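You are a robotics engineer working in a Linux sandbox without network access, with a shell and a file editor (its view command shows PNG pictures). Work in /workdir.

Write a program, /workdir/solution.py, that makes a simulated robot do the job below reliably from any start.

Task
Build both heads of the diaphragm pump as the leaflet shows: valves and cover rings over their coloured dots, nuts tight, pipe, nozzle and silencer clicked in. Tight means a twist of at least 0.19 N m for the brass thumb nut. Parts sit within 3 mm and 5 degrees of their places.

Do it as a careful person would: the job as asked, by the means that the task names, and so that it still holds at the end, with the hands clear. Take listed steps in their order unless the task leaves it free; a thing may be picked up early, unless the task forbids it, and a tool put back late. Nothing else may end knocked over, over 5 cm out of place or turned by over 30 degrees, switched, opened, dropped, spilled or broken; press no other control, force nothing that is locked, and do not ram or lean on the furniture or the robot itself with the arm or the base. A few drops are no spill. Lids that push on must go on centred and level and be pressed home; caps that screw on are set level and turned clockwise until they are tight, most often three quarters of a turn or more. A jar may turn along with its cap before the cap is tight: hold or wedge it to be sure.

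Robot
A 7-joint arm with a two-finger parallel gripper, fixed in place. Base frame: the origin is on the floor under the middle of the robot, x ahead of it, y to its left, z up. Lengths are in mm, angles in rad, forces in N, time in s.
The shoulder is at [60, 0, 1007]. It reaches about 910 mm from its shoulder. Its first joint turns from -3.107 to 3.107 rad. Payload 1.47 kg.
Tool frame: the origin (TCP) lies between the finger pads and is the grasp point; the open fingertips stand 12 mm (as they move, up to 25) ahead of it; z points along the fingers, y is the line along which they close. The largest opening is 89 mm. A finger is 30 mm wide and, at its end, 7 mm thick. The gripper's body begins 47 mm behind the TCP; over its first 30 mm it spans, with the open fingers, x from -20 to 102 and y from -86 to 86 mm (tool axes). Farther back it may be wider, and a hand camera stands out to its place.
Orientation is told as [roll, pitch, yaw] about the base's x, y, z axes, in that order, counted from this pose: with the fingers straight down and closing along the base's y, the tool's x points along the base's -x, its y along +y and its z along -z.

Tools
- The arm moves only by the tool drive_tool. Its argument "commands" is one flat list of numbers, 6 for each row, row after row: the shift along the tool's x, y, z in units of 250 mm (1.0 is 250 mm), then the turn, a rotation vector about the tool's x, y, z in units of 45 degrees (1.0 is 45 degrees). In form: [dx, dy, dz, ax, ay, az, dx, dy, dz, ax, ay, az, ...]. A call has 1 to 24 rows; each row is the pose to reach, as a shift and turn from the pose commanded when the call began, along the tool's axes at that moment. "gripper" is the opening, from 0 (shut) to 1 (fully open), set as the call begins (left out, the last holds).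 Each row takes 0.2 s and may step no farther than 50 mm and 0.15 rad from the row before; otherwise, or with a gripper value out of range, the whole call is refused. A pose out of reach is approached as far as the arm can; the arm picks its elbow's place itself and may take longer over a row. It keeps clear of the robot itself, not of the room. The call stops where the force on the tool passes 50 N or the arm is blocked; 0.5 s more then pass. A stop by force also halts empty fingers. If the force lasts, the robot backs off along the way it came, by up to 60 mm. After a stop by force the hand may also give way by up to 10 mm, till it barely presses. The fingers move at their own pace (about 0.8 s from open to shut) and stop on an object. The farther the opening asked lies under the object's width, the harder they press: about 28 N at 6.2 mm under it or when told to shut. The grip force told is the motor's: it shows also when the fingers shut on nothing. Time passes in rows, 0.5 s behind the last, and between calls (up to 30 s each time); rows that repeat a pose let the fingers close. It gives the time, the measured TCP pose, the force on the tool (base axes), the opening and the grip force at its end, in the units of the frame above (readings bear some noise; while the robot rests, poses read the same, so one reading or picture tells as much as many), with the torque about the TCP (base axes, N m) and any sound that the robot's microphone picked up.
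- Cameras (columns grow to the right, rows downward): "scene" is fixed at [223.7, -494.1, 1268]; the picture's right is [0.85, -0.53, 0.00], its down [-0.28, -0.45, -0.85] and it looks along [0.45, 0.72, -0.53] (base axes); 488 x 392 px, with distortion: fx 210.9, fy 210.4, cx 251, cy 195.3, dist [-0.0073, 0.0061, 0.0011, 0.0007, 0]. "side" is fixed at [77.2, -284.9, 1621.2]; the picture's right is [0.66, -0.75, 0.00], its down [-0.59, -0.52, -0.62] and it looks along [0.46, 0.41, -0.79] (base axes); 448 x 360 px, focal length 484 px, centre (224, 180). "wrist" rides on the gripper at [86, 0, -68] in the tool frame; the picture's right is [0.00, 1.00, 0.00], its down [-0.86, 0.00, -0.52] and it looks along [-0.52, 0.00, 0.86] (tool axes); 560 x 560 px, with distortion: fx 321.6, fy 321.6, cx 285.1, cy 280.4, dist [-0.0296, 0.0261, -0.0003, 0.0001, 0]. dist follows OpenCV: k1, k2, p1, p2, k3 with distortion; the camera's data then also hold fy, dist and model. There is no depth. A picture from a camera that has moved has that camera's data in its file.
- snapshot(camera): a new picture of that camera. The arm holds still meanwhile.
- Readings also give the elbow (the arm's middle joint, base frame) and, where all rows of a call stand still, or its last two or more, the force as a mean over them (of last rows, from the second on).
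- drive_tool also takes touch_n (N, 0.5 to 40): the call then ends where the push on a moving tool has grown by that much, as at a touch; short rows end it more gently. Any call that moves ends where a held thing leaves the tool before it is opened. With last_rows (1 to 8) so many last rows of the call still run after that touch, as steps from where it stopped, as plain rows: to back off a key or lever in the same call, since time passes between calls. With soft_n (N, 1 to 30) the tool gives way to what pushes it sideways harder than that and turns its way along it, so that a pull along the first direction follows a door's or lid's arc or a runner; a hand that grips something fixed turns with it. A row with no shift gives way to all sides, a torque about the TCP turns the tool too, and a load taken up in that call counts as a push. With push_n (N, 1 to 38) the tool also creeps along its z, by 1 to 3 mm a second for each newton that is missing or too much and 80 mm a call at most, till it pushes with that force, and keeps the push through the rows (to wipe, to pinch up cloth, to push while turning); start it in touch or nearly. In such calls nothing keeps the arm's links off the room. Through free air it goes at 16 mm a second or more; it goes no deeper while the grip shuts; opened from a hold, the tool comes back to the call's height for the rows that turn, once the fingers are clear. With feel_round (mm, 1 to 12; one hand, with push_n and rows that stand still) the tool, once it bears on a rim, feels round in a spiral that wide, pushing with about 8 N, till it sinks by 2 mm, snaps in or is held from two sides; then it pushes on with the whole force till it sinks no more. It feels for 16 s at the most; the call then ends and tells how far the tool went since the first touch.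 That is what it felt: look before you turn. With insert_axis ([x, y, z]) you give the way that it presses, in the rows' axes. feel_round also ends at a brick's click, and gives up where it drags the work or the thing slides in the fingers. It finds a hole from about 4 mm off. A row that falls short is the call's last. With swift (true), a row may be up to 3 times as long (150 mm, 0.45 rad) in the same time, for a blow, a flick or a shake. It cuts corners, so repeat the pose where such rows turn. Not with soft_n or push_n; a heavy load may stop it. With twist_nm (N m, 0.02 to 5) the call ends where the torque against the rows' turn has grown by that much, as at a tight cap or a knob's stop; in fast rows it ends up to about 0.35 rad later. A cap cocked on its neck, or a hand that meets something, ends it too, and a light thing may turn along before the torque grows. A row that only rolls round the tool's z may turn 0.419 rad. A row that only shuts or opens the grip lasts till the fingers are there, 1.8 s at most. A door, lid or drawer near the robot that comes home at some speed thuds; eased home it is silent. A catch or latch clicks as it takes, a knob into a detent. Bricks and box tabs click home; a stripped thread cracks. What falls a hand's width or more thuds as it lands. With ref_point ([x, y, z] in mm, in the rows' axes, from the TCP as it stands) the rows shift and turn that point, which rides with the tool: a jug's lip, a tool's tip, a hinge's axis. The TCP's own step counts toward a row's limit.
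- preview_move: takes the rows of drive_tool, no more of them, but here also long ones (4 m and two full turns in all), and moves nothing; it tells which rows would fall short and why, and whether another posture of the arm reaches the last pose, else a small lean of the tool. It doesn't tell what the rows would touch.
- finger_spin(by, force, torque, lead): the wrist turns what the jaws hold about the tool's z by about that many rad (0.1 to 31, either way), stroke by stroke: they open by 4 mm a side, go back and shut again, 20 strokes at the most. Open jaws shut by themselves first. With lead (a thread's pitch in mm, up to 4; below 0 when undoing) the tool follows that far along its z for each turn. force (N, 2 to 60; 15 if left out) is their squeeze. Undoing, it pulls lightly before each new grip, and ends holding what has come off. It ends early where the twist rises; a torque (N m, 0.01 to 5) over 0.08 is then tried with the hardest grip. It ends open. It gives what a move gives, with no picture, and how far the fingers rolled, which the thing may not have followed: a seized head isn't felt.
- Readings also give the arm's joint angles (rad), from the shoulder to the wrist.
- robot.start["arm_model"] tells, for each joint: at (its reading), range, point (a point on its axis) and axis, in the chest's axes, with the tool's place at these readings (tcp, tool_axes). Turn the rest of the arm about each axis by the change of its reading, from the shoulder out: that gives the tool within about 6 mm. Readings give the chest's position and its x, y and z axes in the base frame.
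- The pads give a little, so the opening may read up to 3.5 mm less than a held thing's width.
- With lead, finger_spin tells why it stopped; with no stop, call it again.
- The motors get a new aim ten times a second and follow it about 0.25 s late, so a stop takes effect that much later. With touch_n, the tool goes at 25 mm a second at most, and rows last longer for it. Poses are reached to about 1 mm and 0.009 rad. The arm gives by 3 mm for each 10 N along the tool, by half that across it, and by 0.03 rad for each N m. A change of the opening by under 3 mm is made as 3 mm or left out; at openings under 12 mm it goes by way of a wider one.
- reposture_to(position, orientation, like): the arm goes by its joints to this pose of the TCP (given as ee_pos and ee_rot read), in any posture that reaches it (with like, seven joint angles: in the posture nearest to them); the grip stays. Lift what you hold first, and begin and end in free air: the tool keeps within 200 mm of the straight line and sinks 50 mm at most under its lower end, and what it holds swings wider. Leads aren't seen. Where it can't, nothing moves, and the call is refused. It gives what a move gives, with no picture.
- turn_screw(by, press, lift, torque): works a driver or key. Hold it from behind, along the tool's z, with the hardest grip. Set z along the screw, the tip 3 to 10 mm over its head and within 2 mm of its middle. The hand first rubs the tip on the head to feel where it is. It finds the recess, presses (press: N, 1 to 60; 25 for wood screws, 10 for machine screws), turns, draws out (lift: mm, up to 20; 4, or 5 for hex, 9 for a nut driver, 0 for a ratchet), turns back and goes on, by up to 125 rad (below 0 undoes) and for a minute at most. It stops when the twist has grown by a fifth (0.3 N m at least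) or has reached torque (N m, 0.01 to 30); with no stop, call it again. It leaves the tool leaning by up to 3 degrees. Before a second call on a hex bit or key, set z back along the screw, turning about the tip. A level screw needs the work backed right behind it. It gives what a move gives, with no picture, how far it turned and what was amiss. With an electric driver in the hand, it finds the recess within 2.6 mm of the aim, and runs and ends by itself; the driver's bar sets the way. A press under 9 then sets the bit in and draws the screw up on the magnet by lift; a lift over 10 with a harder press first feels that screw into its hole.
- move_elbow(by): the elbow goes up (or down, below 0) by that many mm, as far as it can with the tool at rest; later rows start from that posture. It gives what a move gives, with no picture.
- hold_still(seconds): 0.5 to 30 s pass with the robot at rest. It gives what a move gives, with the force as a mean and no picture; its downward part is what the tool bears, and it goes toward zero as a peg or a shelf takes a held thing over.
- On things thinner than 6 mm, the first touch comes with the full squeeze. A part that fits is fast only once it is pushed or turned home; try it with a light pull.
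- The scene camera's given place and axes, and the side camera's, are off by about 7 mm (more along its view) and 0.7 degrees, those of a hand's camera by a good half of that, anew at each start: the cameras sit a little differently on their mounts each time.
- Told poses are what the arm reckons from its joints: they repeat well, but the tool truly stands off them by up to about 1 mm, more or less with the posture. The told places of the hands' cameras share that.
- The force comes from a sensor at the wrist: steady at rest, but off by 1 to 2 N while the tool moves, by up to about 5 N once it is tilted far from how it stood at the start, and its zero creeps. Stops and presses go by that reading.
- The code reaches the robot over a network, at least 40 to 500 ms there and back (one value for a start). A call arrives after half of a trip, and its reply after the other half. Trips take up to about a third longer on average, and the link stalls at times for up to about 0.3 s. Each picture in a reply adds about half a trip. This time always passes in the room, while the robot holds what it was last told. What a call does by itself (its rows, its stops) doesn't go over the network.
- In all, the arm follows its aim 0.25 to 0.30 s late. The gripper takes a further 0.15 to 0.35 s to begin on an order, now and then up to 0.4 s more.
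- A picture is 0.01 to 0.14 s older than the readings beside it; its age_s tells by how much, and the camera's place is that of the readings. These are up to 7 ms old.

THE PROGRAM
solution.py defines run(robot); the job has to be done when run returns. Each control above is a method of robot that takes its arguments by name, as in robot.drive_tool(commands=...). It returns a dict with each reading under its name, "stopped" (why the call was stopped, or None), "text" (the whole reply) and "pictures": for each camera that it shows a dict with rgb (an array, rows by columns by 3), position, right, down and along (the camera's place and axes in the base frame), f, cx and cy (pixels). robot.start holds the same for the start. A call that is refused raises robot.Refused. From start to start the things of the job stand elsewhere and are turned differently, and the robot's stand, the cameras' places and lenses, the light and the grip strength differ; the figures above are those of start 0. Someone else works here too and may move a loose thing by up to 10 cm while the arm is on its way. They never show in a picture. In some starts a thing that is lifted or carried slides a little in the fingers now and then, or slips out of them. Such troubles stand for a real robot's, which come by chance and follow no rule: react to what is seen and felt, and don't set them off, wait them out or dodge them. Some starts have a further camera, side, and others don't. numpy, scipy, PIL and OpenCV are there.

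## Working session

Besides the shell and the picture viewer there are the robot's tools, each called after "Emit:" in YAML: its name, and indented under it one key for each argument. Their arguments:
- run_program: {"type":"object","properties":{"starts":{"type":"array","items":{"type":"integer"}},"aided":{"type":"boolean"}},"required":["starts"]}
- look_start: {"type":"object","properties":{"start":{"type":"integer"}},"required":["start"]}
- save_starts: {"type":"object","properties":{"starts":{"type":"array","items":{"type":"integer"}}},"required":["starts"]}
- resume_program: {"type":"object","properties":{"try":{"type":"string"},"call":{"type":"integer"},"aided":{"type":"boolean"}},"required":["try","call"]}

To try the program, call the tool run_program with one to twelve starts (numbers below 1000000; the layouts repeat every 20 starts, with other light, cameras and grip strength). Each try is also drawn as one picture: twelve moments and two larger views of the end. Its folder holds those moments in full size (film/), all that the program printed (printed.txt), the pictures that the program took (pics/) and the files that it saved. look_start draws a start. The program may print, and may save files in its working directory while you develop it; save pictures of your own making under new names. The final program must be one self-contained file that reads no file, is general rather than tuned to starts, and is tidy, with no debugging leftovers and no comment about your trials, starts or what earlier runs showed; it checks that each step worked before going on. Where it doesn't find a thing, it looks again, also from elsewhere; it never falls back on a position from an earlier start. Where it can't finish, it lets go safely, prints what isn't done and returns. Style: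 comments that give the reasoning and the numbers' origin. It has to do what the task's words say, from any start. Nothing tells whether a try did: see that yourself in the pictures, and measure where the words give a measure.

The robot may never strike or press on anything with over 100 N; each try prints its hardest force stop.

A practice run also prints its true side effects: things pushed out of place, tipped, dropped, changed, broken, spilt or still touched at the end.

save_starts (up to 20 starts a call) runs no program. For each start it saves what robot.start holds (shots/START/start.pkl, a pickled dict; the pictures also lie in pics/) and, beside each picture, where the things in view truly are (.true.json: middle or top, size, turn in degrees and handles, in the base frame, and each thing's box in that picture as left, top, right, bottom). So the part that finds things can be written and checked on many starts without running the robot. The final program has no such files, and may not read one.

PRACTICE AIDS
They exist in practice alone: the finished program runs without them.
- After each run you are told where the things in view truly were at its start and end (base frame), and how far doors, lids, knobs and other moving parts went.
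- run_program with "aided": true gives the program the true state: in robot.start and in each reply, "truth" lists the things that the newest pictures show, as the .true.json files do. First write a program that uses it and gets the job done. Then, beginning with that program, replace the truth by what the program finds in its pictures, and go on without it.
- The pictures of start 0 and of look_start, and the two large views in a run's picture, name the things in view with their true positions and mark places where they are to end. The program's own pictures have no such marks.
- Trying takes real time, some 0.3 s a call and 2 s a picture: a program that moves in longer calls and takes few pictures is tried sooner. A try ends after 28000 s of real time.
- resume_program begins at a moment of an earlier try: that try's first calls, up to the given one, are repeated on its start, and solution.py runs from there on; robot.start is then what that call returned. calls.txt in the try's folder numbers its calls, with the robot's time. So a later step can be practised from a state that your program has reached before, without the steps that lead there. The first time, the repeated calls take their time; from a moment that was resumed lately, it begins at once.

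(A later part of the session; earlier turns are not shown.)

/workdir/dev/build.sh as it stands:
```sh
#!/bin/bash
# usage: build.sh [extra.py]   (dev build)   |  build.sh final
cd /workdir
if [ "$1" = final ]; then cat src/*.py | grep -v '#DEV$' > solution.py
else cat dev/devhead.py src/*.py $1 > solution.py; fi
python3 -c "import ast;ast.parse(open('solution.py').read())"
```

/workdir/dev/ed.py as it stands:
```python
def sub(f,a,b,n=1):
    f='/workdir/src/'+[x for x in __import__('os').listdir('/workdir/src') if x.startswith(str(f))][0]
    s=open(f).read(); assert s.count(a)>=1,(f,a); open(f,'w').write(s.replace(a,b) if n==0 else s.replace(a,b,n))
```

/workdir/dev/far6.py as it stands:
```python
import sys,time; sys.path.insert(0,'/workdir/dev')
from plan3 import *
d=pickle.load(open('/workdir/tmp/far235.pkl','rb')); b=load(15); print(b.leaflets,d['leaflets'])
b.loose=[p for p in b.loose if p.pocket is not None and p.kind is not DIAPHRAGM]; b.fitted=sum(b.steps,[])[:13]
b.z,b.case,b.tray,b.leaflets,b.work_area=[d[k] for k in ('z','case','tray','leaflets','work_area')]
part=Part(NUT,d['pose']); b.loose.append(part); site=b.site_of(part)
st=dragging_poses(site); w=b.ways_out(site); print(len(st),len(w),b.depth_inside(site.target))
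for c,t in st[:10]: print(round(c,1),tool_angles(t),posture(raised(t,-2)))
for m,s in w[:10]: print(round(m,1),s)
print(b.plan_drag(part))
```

```bash
cd /workdir; python3 - <<'E'
import sys; sys.path.insert(0,'dev')
from ed import sub
sub(35,'''    if up[2] > np.cos(0.1):
''','''    # Seen from one side only, a small part's rim may seem 2.5 mm too high.
    if up[2] > np.cos(max(0.1, 2.5 / kind.radius)):
''')
sub(50,'''site.target[2] - 1]''','''site.target[2] - 2.5]''')
E
grep -n "def dragging_poses" -A22 src/50_planning.py; python3 dev/far6.py | tail -32; dev/build.sh dev/x_far.py
```

```text
138:def dragging_poses(site):
139-    """Costs and tool poses in which the shut fingertips rest on the part's top; the best first.
140-
141-    Near its middle, the part is least likely to tip. Its near edge serves at the end of the arm's reach.
142-    """
143-    skin, rated = apply(site.pose, site.kind.shape.skin), []
144-    top = skin[skin[:, 2] > site.target[2] - 2.5]
145-    outward = frame(*site.target, bearing(site.target))
146-    for x, y in ((0, 0), (0.5, 0), (0, 0.5), (-0.5, 0), (0, -0.5), (-0.8, 0)):
147-        spot = top[np.argmin(np.linalg.norm(top - apply(outward, site.kind.radius * np.array([x, y, 0])), axis=1))]
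148-        for yaw, pitch, roll in product(np.arange(24) * PI / 12, np.arange(-4, 5) * 0.3, np.arange(-2, 3) * 0.3):
149-            tool = tool_pose((0, 0, 0), yaw, pitch, roll)
150-            tips = apply(tool, fingertip_points(0))
151-            tool = frame(*spot - tips[tips[:, 2] < tips[:, 2].min() + 1.5].mean(axis=0)) @ tool
152-            if apply(tool, hand_corners(0))[:, 2].min() > spot[2] - 3:
153-                cost = 2 * np.arccos(min(-tool[2, 2], 1)) ** 4 + 8 * np.hypot(x, y)
154-                rated.append((cost + site.pose_cost(raised(tool, -2), 0), tool))
155-    return sorted((option for option in rated if option[0] < np.inf), key=itemgetter(0))
156-
157-
158-class Plan:
159-    """The best upright grip that suits all the sites; poses are the part's frames there."""
160-
[array([[ -0.04,   0.48,  -0.87, 766.9 ],
       [ -1.  ,  -0.02,   0.03, -51.83],
       [  0.  ,   0.87,   0.48, 720.  ],
       [  0.  ,   0.  ,   0.  ,   1.  ]])] [array([[ -0.04,   0.48,  -0.87, 769.12],
       [ -1.  ,  -0.02,   0.03, -50.5 ],
       [ -0.  ,   0.87,   0.48, 720.15],
       [  0.  ,   0.  ,   0.  ,   1.  ]])]
4 57 -101.16028696070812
11.5 [3.14 0.9  0.  ] (array([ 0.38,  1.43,  0.  ,  0.71, -1.14,  0.32,  0.9 ]), np.float64(641.19955890691))
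13.9 [3.14 0.9  0.  ] (array([ 0.38,  1.43,  0.  ,  0.71, -1.14,  0.32,  0.9 ]), np.float64(641.19955890691))
16.4 [-2.88  0.9   0.3 ] (array([ 0.4 ,  1.48,  0.  ,  0.59, -1.14,  0.45,  0.96]), np.float64(645.8386708142414))
18.8 [-2.88  0.9   0.3 ] (array([ 0.4 ,  1.48,  0.  ,  0.59, -1.14,  0.45,  0.96]), np.float64(645.8386708142414))
4.1 [-73.91 -30.61   0.  ]
3.6 [-80.   0.   0.]
3.2 [-56.57 -56.57   0.  ]
2.6 [-64.67 -26.79   0.  ]
2.2 [-70.   0.   0.]
1.8 [-49.5 -49.5   0. ]
1.8 [-73.91  30.61   0.  ]
1.1 [-55.43 -22.96   0.  ]
1.0 [-30.61 -73.91   0.  ]
0.7 [-60.   0.   0.]
(array([[  0.62,  -0.  ,   0.78, 866.46],
       [ -0.  ,  -1.  ,  -0.  , 290.27],
       [  0.78,   0.  ,  -0.62, 762.12],
       [  0.  ,   0.  ,   0.  ,   1.  ]]), array([[  0.62,  -0.  ,   0.78, 792.55],
       [ -0.  ,  -1.  ,  -0.  , 320.88],
       [  0.78,   0.  ,  -0.62, 762.12],
       [  0.  ,   0.  ,   0.  ,   1.  ]]))
```

Emit:
resume_program:
  try: "035_start235"
  call: 602

```text
start 235: the program ran to its end; ended at 2668 s after 671 calls; force stops 0; side effects: none; picture: runs/038_start235/film.png
truly, at the start (base frame, mm): pump crankcase middle [595.0, -41.0, 784.0], turned -91.0 degrees; black diaphragm middle [618.0, 281.0, 736.0], turned -91.0 degrees; cream valve block middle [403.0, -202.0, 732.0], turned 167.0 degrees; green check valve middle [548.0, 355.0, 730.0], turned 127.0 degrees; red check valve middle [483.0, 102.0, 730.0], turned -7.0 degrees; blue head cover middle [664.0, -336.0, 734.0], turned -79.0 degrees; black diaphragm middle [617.0, 217.0, 736.0], turned -91.0 degrees; cream valve block middle [433.0, -319.0, 732.0], turned 104.0 degrees; green check valve middle [357.0, 67.0, 730.0], turned 38.0 degrees; red check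 valve middle [687.0, 329.0, 730.0], turned -77.0 degrees; silver head cover middle [590.0, -204.0, 734.0], turned -117.0 degrees; brass thumb nut middle [387.0, 109.0, 727.0], turned -10.0 degrees; brass thumb nut middle [403.0, -1.0, 727.0], turned 101.0 degrees; brass thumb nut middle [484.0, -238.0, 727.0], turned 137.0 degrees; brass thumb nut middle [796.0, 243.0, 727.0], turned 106.0 degrees; copper bridge pipe middle [562.0, 199.0, 751.0], turned -91.0 degrees
truly, at the end (base frame, mm): pump crankcase middle [595.0, -41.0, 784.0], turned -91.0 degrees; cream valve block middle [546.0, 16.0, 798.0], turned -91.0 degrees; blue head cover middle [547.0, 15.0, 824.0], turned -91.0 degrees; cream valve block middle [544.0, -95.0, 798.0], turned 89.0 degrees; silver head cover middle [545.0, -95.0, 824.0], turned -91.0 degrees; brass thumb nut middle [509.0, -94.0, 845.0], turned -44.0 degrees; brass thumb nut middle [580.0, -96.0, 845.0], turned 51.0 degrees; brass thumb nut middle [582.0, 14.0, 845.0], turned 154.0 degrees; brass thumb nut middle [511.0, 16.0, 845.0], turned 49.0 degrees; copper bridge pipe middle [562.0, 198.0, 751.0], turned -91.0 degrees; green inlet nozzle middle [616.0, 157.0, 747.0], turned -91.0 degrees; red exhaust silencer middle [563.0, 281.0, 752.0], turned -91.0 degrees; grey parts holder middle [589.0, 219.0, 728.0], turned -91.0 degrees; diaphragm pump leaflet middle [861.0, -53.0, 853.0], turned -92.0 degrees
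True [883.5  294.25 720.56] 874.4893202069836
Trouble: the thumb nut did not stay where it was put. Looking again.
Trouble: the thumb nut did not stay where it was put. Looking again.
Not done: the pipe at (0, 0) on the crankcase.
Not done: the nozzle at (-69, 0) on the crankcase.
Not done: the silencer at (69, 0) on the crankcase.
```

```bash
cd /workdir; grep -av "swing\|offset\|drive\|check \|leaflet\|case?" runs/038_start235/log.txt | cut -c1-230; grep -a -A22 DRAG runs/038_start235/log.txt | grep -a "drive\|DRAG" | cut -c1-230; ls runs/038_start235/*.jpg
```

```text
[54] calibrated [-2.25 -2.38 -3.14] [547.34 -39.72 720.56] -91.418 0.883
[99]    located thumb nut [(array([883.49, 294.25, 729.28]), 7, 0.81, 166), (array([882.47, 293.83, 732.54]), 157, 0.68, 164)]
[99] EXAMINED thumb nut [882.   294.   720.56] [883.49 294.25 728.01] 0.018 0.814 166 5 True
[99] DRAG thumb nut [862.32 289.87 762.29] [788.41 320.49 762.29] [180.    51.57   0.  ]
[161]    located thumb nut [(array([806.18, 335.2 , 733.52]), 109, 0.29, 464), (array([806.13, 335.38, 732.95]), 71, 0.25, 474)]
[161] EXAMINED thumb nut [809.89 325.98 720.56] [806.18 335.2  734.37] 108.679 0.291 464 5 False
[161] TROUBLE the thumb nut did not stay where it was put
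[190] map [] 1691.7 103.914
[190]    candidate [879.73 299.13] 0.0 1.618
[190]    likely thumb nut [(0.82, [880.0, 299.0, 721.0]), (0.4, [876.0, 298.0, 721.0]), (0.34, [794.0, 336.0, 721.0]), (0.32, [774.0, 336.0, 721.0]), (0.31, [752.0, 338.0, 721.0])]
[234]    located thumb nut [(array([879.48, 297.02, 731.45]), 45, 0.9, 151), (array([878.22, 297.73, 734.44]), 120, 0.8, 164)]
[234] EXAMINED thumb nut [879.73 299.13 720.56] [879.48 297.02 732.9 ] 45.072 0.901 151 5 True
[234] DRAG thumb nut [870.97 290.43 772.46] [797.06 321.04 772.46] [180.    51.57   0.  ]
[296]    located thumb nut [(array([816.92, 322.74, 739.69]), 136, 0.37, 470), (array([816.35, 322.88, 739.56]), 44, 0.26, 462)]
[296] EXAMINED thumb nut [806.17 327.98 720.56] [816.92 322.74 739.69] 136.329 0.367 470 5 False
[296] TROUBLE the thumb nut did not stay where it was put
[325] map [] 1943.2 160.685
[325]    candidate [859.17 304.02] -0.0 1.796
[325]    likely thumb nut [(1.0, [859.0, 304.0, 721.0]), (0.81, [856.0, 304.0, 721.0]), (0.34, [796.0, 338.0, 721.0]), (0.32, [824.0, 338.0, 721.0]), (0.31, [758.0, 338.0, 721.0])]
[368]    located thumb nut [(array([859.64, 304.19, 728.5 ]), 178, 0.81, 399), (array([857.16, 303.08, 729.54]), 10, 0.51, 390)]
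[368] EXAMINED thumb nut [859.17 304.02 720.56] [859.64 304.19 728.01] 180.0 0.806 399 5 True
[368]    aside plan 2 10.437 4.469 24.6 [array([174.,  55.,   0.]), array([-113.,   55.,    0.])]
[368] ASIDE thumb nut [859.64 304.19] [ 660. -200.] [180. 180.]
[381] seen thumb nut [ 0.99  0.29 -0.21 -0.   -0.    0.  ] 0.7 170 grip [-1.57 -0.96 -3.14] 37
[386] gripped [-0.22 -0.12 -1.99 -0.   -0.   -0.  ] 0.8 24.3 [-0.2  0.3 -0.7]
[388] closed [ 0.03  0.82 -0.   -0.   -0.    0.  ] 0.884
[416]   tipped? [-0.02 -0.06  0.03 -0.   -0.64  0.02] 0.741 0.705
[416] in hand [-0.02 -0.1  -0.01] [-0.   -0.01  0.07] 0.705 146
[417] put down [ 0.06  0.1  -2.73] [1.1 0.6 0.6]
[459]    located thumb nut [(array([ 660.33, -200.22,  728.92]), 179, 0.72, 793), (array([ 660.32, -200.23,  727.8 ]), 0, 0.57, 673)]
[459] EXAMINED thumb nut [ 660.08 -199.9   720.56] [ 660.33 -200.22  728.01] 180.0 0.723 793 5 True
[459]    aside plan 1 10.437 3.401 24.6 [array([-112.,   61.,    0.]), array([-135.,  -18.,   -0.])]
[459] ASIDE thumb nut [ 660.33 -200.22] [ 665.16 -194.84] [180.   101.46]
[474] seen thumb nut [ 0.72  0.04 -0.    0.    0.    0.  ] 0.649 171 grip [-1.57 -1.06 -3.14] 37
[479] gripped [-0.31 -0.76 -1.95  0.   -0.   -0.  ] 0.688 24.3 [ 0.4  0.7 -0.9]
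[481] closed [-0.4  -0.14  0.   -0.   -0.   -0.  ] 0.6
[497]   tipped? [-0.    0.02  0.57 -0.   -3.48 -0.03] 0.692 0.647
[497] in hand [-0.01  0.05  0.26] [-0.   -0.   -0.06] 0.647 150
[498] put down [ 0.57 -0.17 -1.39] [-0.3  0.3  1.8]
[538]    located thumb nut [(array([ 663.38, -196.37,  733.09]), 89, 0.76, 763), (array([ 663.15, -197.08,  733.89]), 91, 0.59, 769)]
[538] EXAMINED thumb nut [ 660.57 -200.22  720.56] [ 663.38 -196.37  732.62] 90.0 0.757 763 5 True
[538]    aside plan 0 10.786 2.298 24.6 [array([-135.,   51.,   -0.]), array([ 90., -28.,  -0.])]
[538] ASIDE thumb nut [ 668.65 -191.1 ] [ 660.   -201.48] [90.   11.46]
[551] seen thumb nut [-0.02  0.13  0.    0.    0.   -0.14] 0.814 153 grip [ 1.57 -0.68  0.  ] 37
[556] gripped [-0.16 -0.23 -0.65  0.    0.    0.04] 0.689 24.3 [ 0.2  1.2 -0.4]
[558] closed [-0.07  0.84 -0.   -0.    0.    0.12] 0.623
[579]   tipped? [-0.01 -0.01 -2.42  0.    4.37  0.  ] 0.676 0.581
[579] in hand [-0.   -0.    0.44] [ 0.01  0.04 -0.03] 0.581 125
[580] put down [ 0.17 -0.25 -0.78] [-0.5  0.6  2.8]
[625]    located thumb nut [(array([ 661.04, -202.37,  728.02]), 1, 0.89, 678), (array([ 661.35, -202.34,  728.27]), 178, 0.61, 776)]
[625] EXAMINED thumb nut [ 660.18 -200.27  720.56] [ 661.04 -202.37  728.01] 0.0 0.892 678 5 True
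[625] PART thumb nut [-55.  -35.5 118.2] 1.064 2440.2
[633] seen thumb nut [ 0.01  0.24 -0.   -0.    0.    0.  ] 0.86 135 grip [1.57 0.   0.  ] 37
[638] gripped [-0.05  0.12 -0.06 -0.    0.   -0.  ] 0.823 24.8 [ 0.6  0.9 -0.5]
[640] closed [ 0.3  -0.37 -0.   -0.    0.   -0.  ] 0.739
[655]   tipped? [-0.01  0.04 -2.91  0.    0.58 -0.  ] 0.722 0.763
[655] in hand [-0.01  0.03  0.08] [ 0.    0.02 -0.  ] 0.763 114
[655] pump [-0.13 -0.67  0.78  0.   -0.   -0.01] 0.725 1009
[655] guide [-0.01 -0.36 -0.    0.    0.    0.13] 0.98 51
[657] entered [-0.17 -0.07  4.86] [ 1.2  0.2 -1.5]
[658] lowered [-0.17 -0.07  4.86] [0.  0.2 0.9]
[662] pump [ 0.14  0.04  0.47  0.   -0.   -0.03] 0.749 1085
[662] guide [ 0.   -0.21 -0.    0.    0.    0.1 ] 0.992 45
[662] SEATED thumb nut [-0.01 -0.17] 5.558 0.871 135
[664] spin [512.34  16.37 873.64] [ 0.19  0.24 -3.04] [-0.16, 0.05, 0.02] fingers rolled: 18.326 | strokes: 7
[665] spin [512.24  16.17 870.94] [ 0.09  0.04 -5.74] [-0.16, 0.03, 0.02] fingers rolled: 15.708 | strokes: 6
[666] spin [511.94  16.47 870.14] [-0.21  0.34 -6.54] [-0.13, 0.03, 0.01] fingers rolled: 3.595 | strokes: 4 | stopped: the twist at the wrist rose to the torque asked for
[670] pump [-0.18 -0.07  0.53  0.   -0.    0.02] 0.744 1091
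[670] guide [-0.   -0.18 -0.    0.    0.    0.15] 1.0 45
[670] SEATED thumb nut [-0.06 -0.16] -0.697 0.817 120
[99] DRAG thumb nut [862.32 289.87 762.29] [788.41 320.49 762.29] [180.    51.57   0.  ]
[100]    drive 5 {} [753.51 232.41 888.49] [ 0.55 -0.04  0.04] [ 0.3  0.2 -0.9] 88.8 [-0.02  0.82  2.18] 
[101]    drive 1 {'gripper': 0.0} [753.51 232.51 888.59] [0.55 0.06 0.14] [ 0.4  0.2 -0.8] 0.0 [-0.02  0.82  2.18] 
[109]    drive 8 {'touch_n': 6.0} [861.82 290.   772.18] [-0.5   0.13 -0.1 ] [0.  0.6 0.3] 0.0 [-0.16  0.77  1.18] 
[110]    drive 16 {'touch_n': 4.5} [862.42 290.7  762.58] [0.1  0.83 5.3 ] [0.1 0.7 0.3] 0.0 [-0.17  0.73  1.19] stopped in row 16: TOUCH
[111]    drive 2 {} [862.82 290.9  762.58] [0.4 0.2 3. ] [-1.6 -0.3  3.1] 0.0 [-0.17  0.72  1.19] 
[112]    drive 22 {'touch_n': 15} [812.12 311.4  759.28] [ 0.51 -0.35 -0.3 ] [-0.1  0.4 -0.4] 0.0 [-0.4   1.09  1.53] 
[113]    drive 12 {'touch_n': 15} [788.72 321.6  759.58] [0.21 0.29 0.  ] [-0.4  0.3 -0.2] 0.0 [-0.48  1.2   1.65] 
[114]    drive 4 {} [788.72 321.6  774.78] [0.21 0.29 0.2 ] [-0.3  0.8 -0.4] 0.0 [-0.47  1.23  1.62] 
[115]    drive 7 {} [788.62 321.6  900.28] [ 0.11  0.29 -0.18] [-0.1  0.5  0. ] 0.0 [-0.28  1.34  1.32] 
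[116]    drive 1 {'gripper': 1.0} [788.52 321.9  900.48] [0.01 0.59 0.02] [0.  0.5 0. ] 88.8 [-0.28  1.34  1.32] 
[234] DRAG thumb nut [870.97 290.43 772.46] [797.06 321.04 772.46] [180.    51.57   0.  ]
[235]    drive 5 {} [751.65 236.99 888.01] [ 0.18  0.11 -0.38] [ 0.6  0.3 -1. ] 88.8 [-0.01  0.81  2.18] 
[236]    drive 1 {'gripper': 0.0} [751.75 237.09 888.31] [ 0.28  0.21 -0.08] [ 0.6  0.2 -1. ] 0.0 [-0.01  0.81  2.18] 
[244]    drive 7 {'touch_n': 6.0} [870.56 290.69 782.2 ] [-0.41  0.26 -0.25] [ 0.   0.8 -0.5] 0.0 [-0.13  0.68  1.09] 
[245]    drive 16 {'touch_n': 4.5} [871.76 290.79 772.9 ] [0.79 0.36 5.45] [0.3 0.5 0.4] 0.0 [-0.13  0.63  1.09] stopped in row 16: TOUCH
[246]    drive 2 {} [872.16 290.99 772.4 ] [0.4 0.2 2.5] [0.5 0.5 2.5] 0.0 [-0.13  0.62  1.09] 
[247]    drive 22 {'touch_n': 15} [822.66 311.09 770.3 ] [ 0.17 -0.11  0.4 ] [-0.3  0.7 -0.6] 0.0 [-0.36  1.04  1.44] 
[248]    drive 12 {'touch_n': 15} [797.66 321.39 770.1 ] [-0.19 -0.01  0.2 ] [-0.2  0.7 -0.3] 0.0 [-0.46  1.18  1.56] 
[249]    drive 4 {} [797.66 321.59 785.  ] [-0.19  0.19  0.1 ] [-0.2  0.8 -0.8] 0.0 [-0.44  1.2   1.53] 
[250]    drive 6 {} [797.76 321.39 900.6 ] [-0.09 -0.01  0.15] [-0.3  0.7 -0.9] 0.0 [-0.28  1.3   1.28] 
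[251]    drive 1 {'gripper': 1.0} [797.76 321.69 900.8 ] [-0.09  0.29  0.35] [ 0.1  0.6 -1.1] 88.8 [-0.28  1.3   1.28] 
runs/038_start235/o0099_examined0.jpg
runs/038_start235/o0099_examined1.jpg
runs/038_start235/o0161_examined0.jpg
runs/038_start235/o0161_examined1.jpg
runs/038_start235/o0162_trouble.jpg
runs/038_start235/o0234_examined0.jpg
runs/038_start235/o0234_examined1.jpg
runs/038_start235/o0296_examined0.jpg
runs/038_start235/o0296_examined1.jpg
runs/038_start235/o0297_trouble.jpg
runs/038_start235/o0368_examined0.jpg
runs/038_start235/o0368_examined1.jpg
runs/038_start235/o0459_examined0.jpg
runs/038_start235/o0459_examined1.jpg
runs/038_start235/o0538_examined0.jpg
runs/038_start235/o0538_examined1.jpg
runs/038_start235/o0625_examined0.jpg
runs/038_start235/o0625_examined1.jpg
```

```bash
cd /workdir; python3 - <<'E'
import sys; sys.path.insert(0,'dev')
from ed import sub
sub(50,'''+ 8 * np.hypot(x, y)
''','''+ 16 * (x * x + y * y)
''')
E
diff -r tmp/src_035 src; dev/build.sh; (timeout 400 python3 dev/plan4.py 3000 300 > tmp/p4a.txt &  timeout 400 python3 dev/plan4.py 4000 300 > tmp/p4b.txt; wait); cat tmp/p4a.txt tmp/p4b.txt | wc -l; grep -h "STUCK\|PUSH" tmp/p4a.txt tmp/p4b.txt | cut -c1-200
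```

```text
diff -r tmp/src_035/35_finding.py src/35_finding.py
236c236,237
<     if up[2] > np.cos(0.1):
---
>     # Seen from one side only, a small part's rim may seem 2.5 mm too high.
>     if up[2] > np.cos(max(0.1, 2.5 / kind.radius)):
diff -r tmp/src_035/40_arm.py src/40_arm.py
11c11,12
< SHORTEST, LONGEST = 150.0, 635.0        # the usual stretch, short of the folded and the straight arm (649)
---
> STRAIGHT = 649.0                        # the stretch of the two long links, by the arm's model
> SHORTEST, LONGEST = 150.0, 635.0        # their usual range, short of the folded and the straight arm
111,112c112,113
< def is_easy(pose):
<     """Whether the arm holds the pose freely.
---
> def is_easy(pose, reserve=8):
>     """Whether the arm holds the pose freely, with reserve mm of its reach left for corrections.
118c119
<     return (SHORTEST <= stretch <= LONGEST + 6 and joints[1] > -0.68
---
>     return (SHORTEST <= stretch <= STRAIGHT - reserve and joints[1] > -0.68
diff -r tmp/src_035/50_planning.py src/50_planning.py
104a105
>         Shut fingers only drag a part in, so they need less reach in reserve than a grip.
106c107
<         if not is_easy(tool):
---
>         if not is_easy(tool, 8 if gap else 2):
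138c139,142
<     """Costs and tool poses in which the shut fingertips rest on the part's top, near its middle; the best first."""
---
>     """Costs and tool poses in which the shut fingertips rest on the part's top; the best first.
> 
>     Near its middle, the part is least likely to tip. Its near edge serves at the end of the arm's reach.
>     """
140,142c144,147
<     top = skin[skin[:, 2] > site.target[2] - 1]
<     for x, y in ((0, 0), (1, 0), (0, 1), (-1, 0), (0, -1)):
<         spot = top[np.argmin(np.linalg.norm(top - site.target - site.kind.radius / 2 * np.array([x, y, 0]), axis=1))]
---
>     top = skin[skin[:, 2] > site.target[2] - 2.5]
>     outward = frame(*site.target, bearing(site.target))
>     for x, y in ((0, 0), (0.5, 0), (0, 0.5), (-0.5, 0), (0, -0.5), (-0.8, 0)):
>         spot = top[np.argmin(np.linalg.norm(top - apply(outward, site.kind.radius * np.array([x, y, 0])), axis=1))]
148c153
<                 cost = 2 * np.arccos(min(-tool[2, 2], 1)) ** 4 + 4 * np.hypot(x, y)
---
>                 cost = 2 * np.arccos(min(-tool[2, 2], 1)) ** 4 + 16 * (x * x + y * y)
33
17 7 3001 green valve (90, 0) room 6 r 487: <pi 0>0 p-0> PUSH50 [-17.  17.] 15s <gr 90>90 p-1> <gr 90>11 p51> gr3 48
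2 10 3003 thumb nut (90, 0) room 6 r 379: PUSH80 [-34.  34.] 18s <th 90>11 p56> th1 33
17 15 3006 nozzle (90, 0) room 1 r 491: PUSH80 [52. 17.] 26s <no 90>100 p-24> <no 100>0 p61> no7 46
3 7 3007 red valve (180, 0) room 6 r 513: STUCK red valve 32
5 14 4013 pipe (100.3, 0) room 1 r 567: PUSH80 [-17.   0.] 13s <pi 100>100 p-2> <pi 100>0 p61> pi0 18
```

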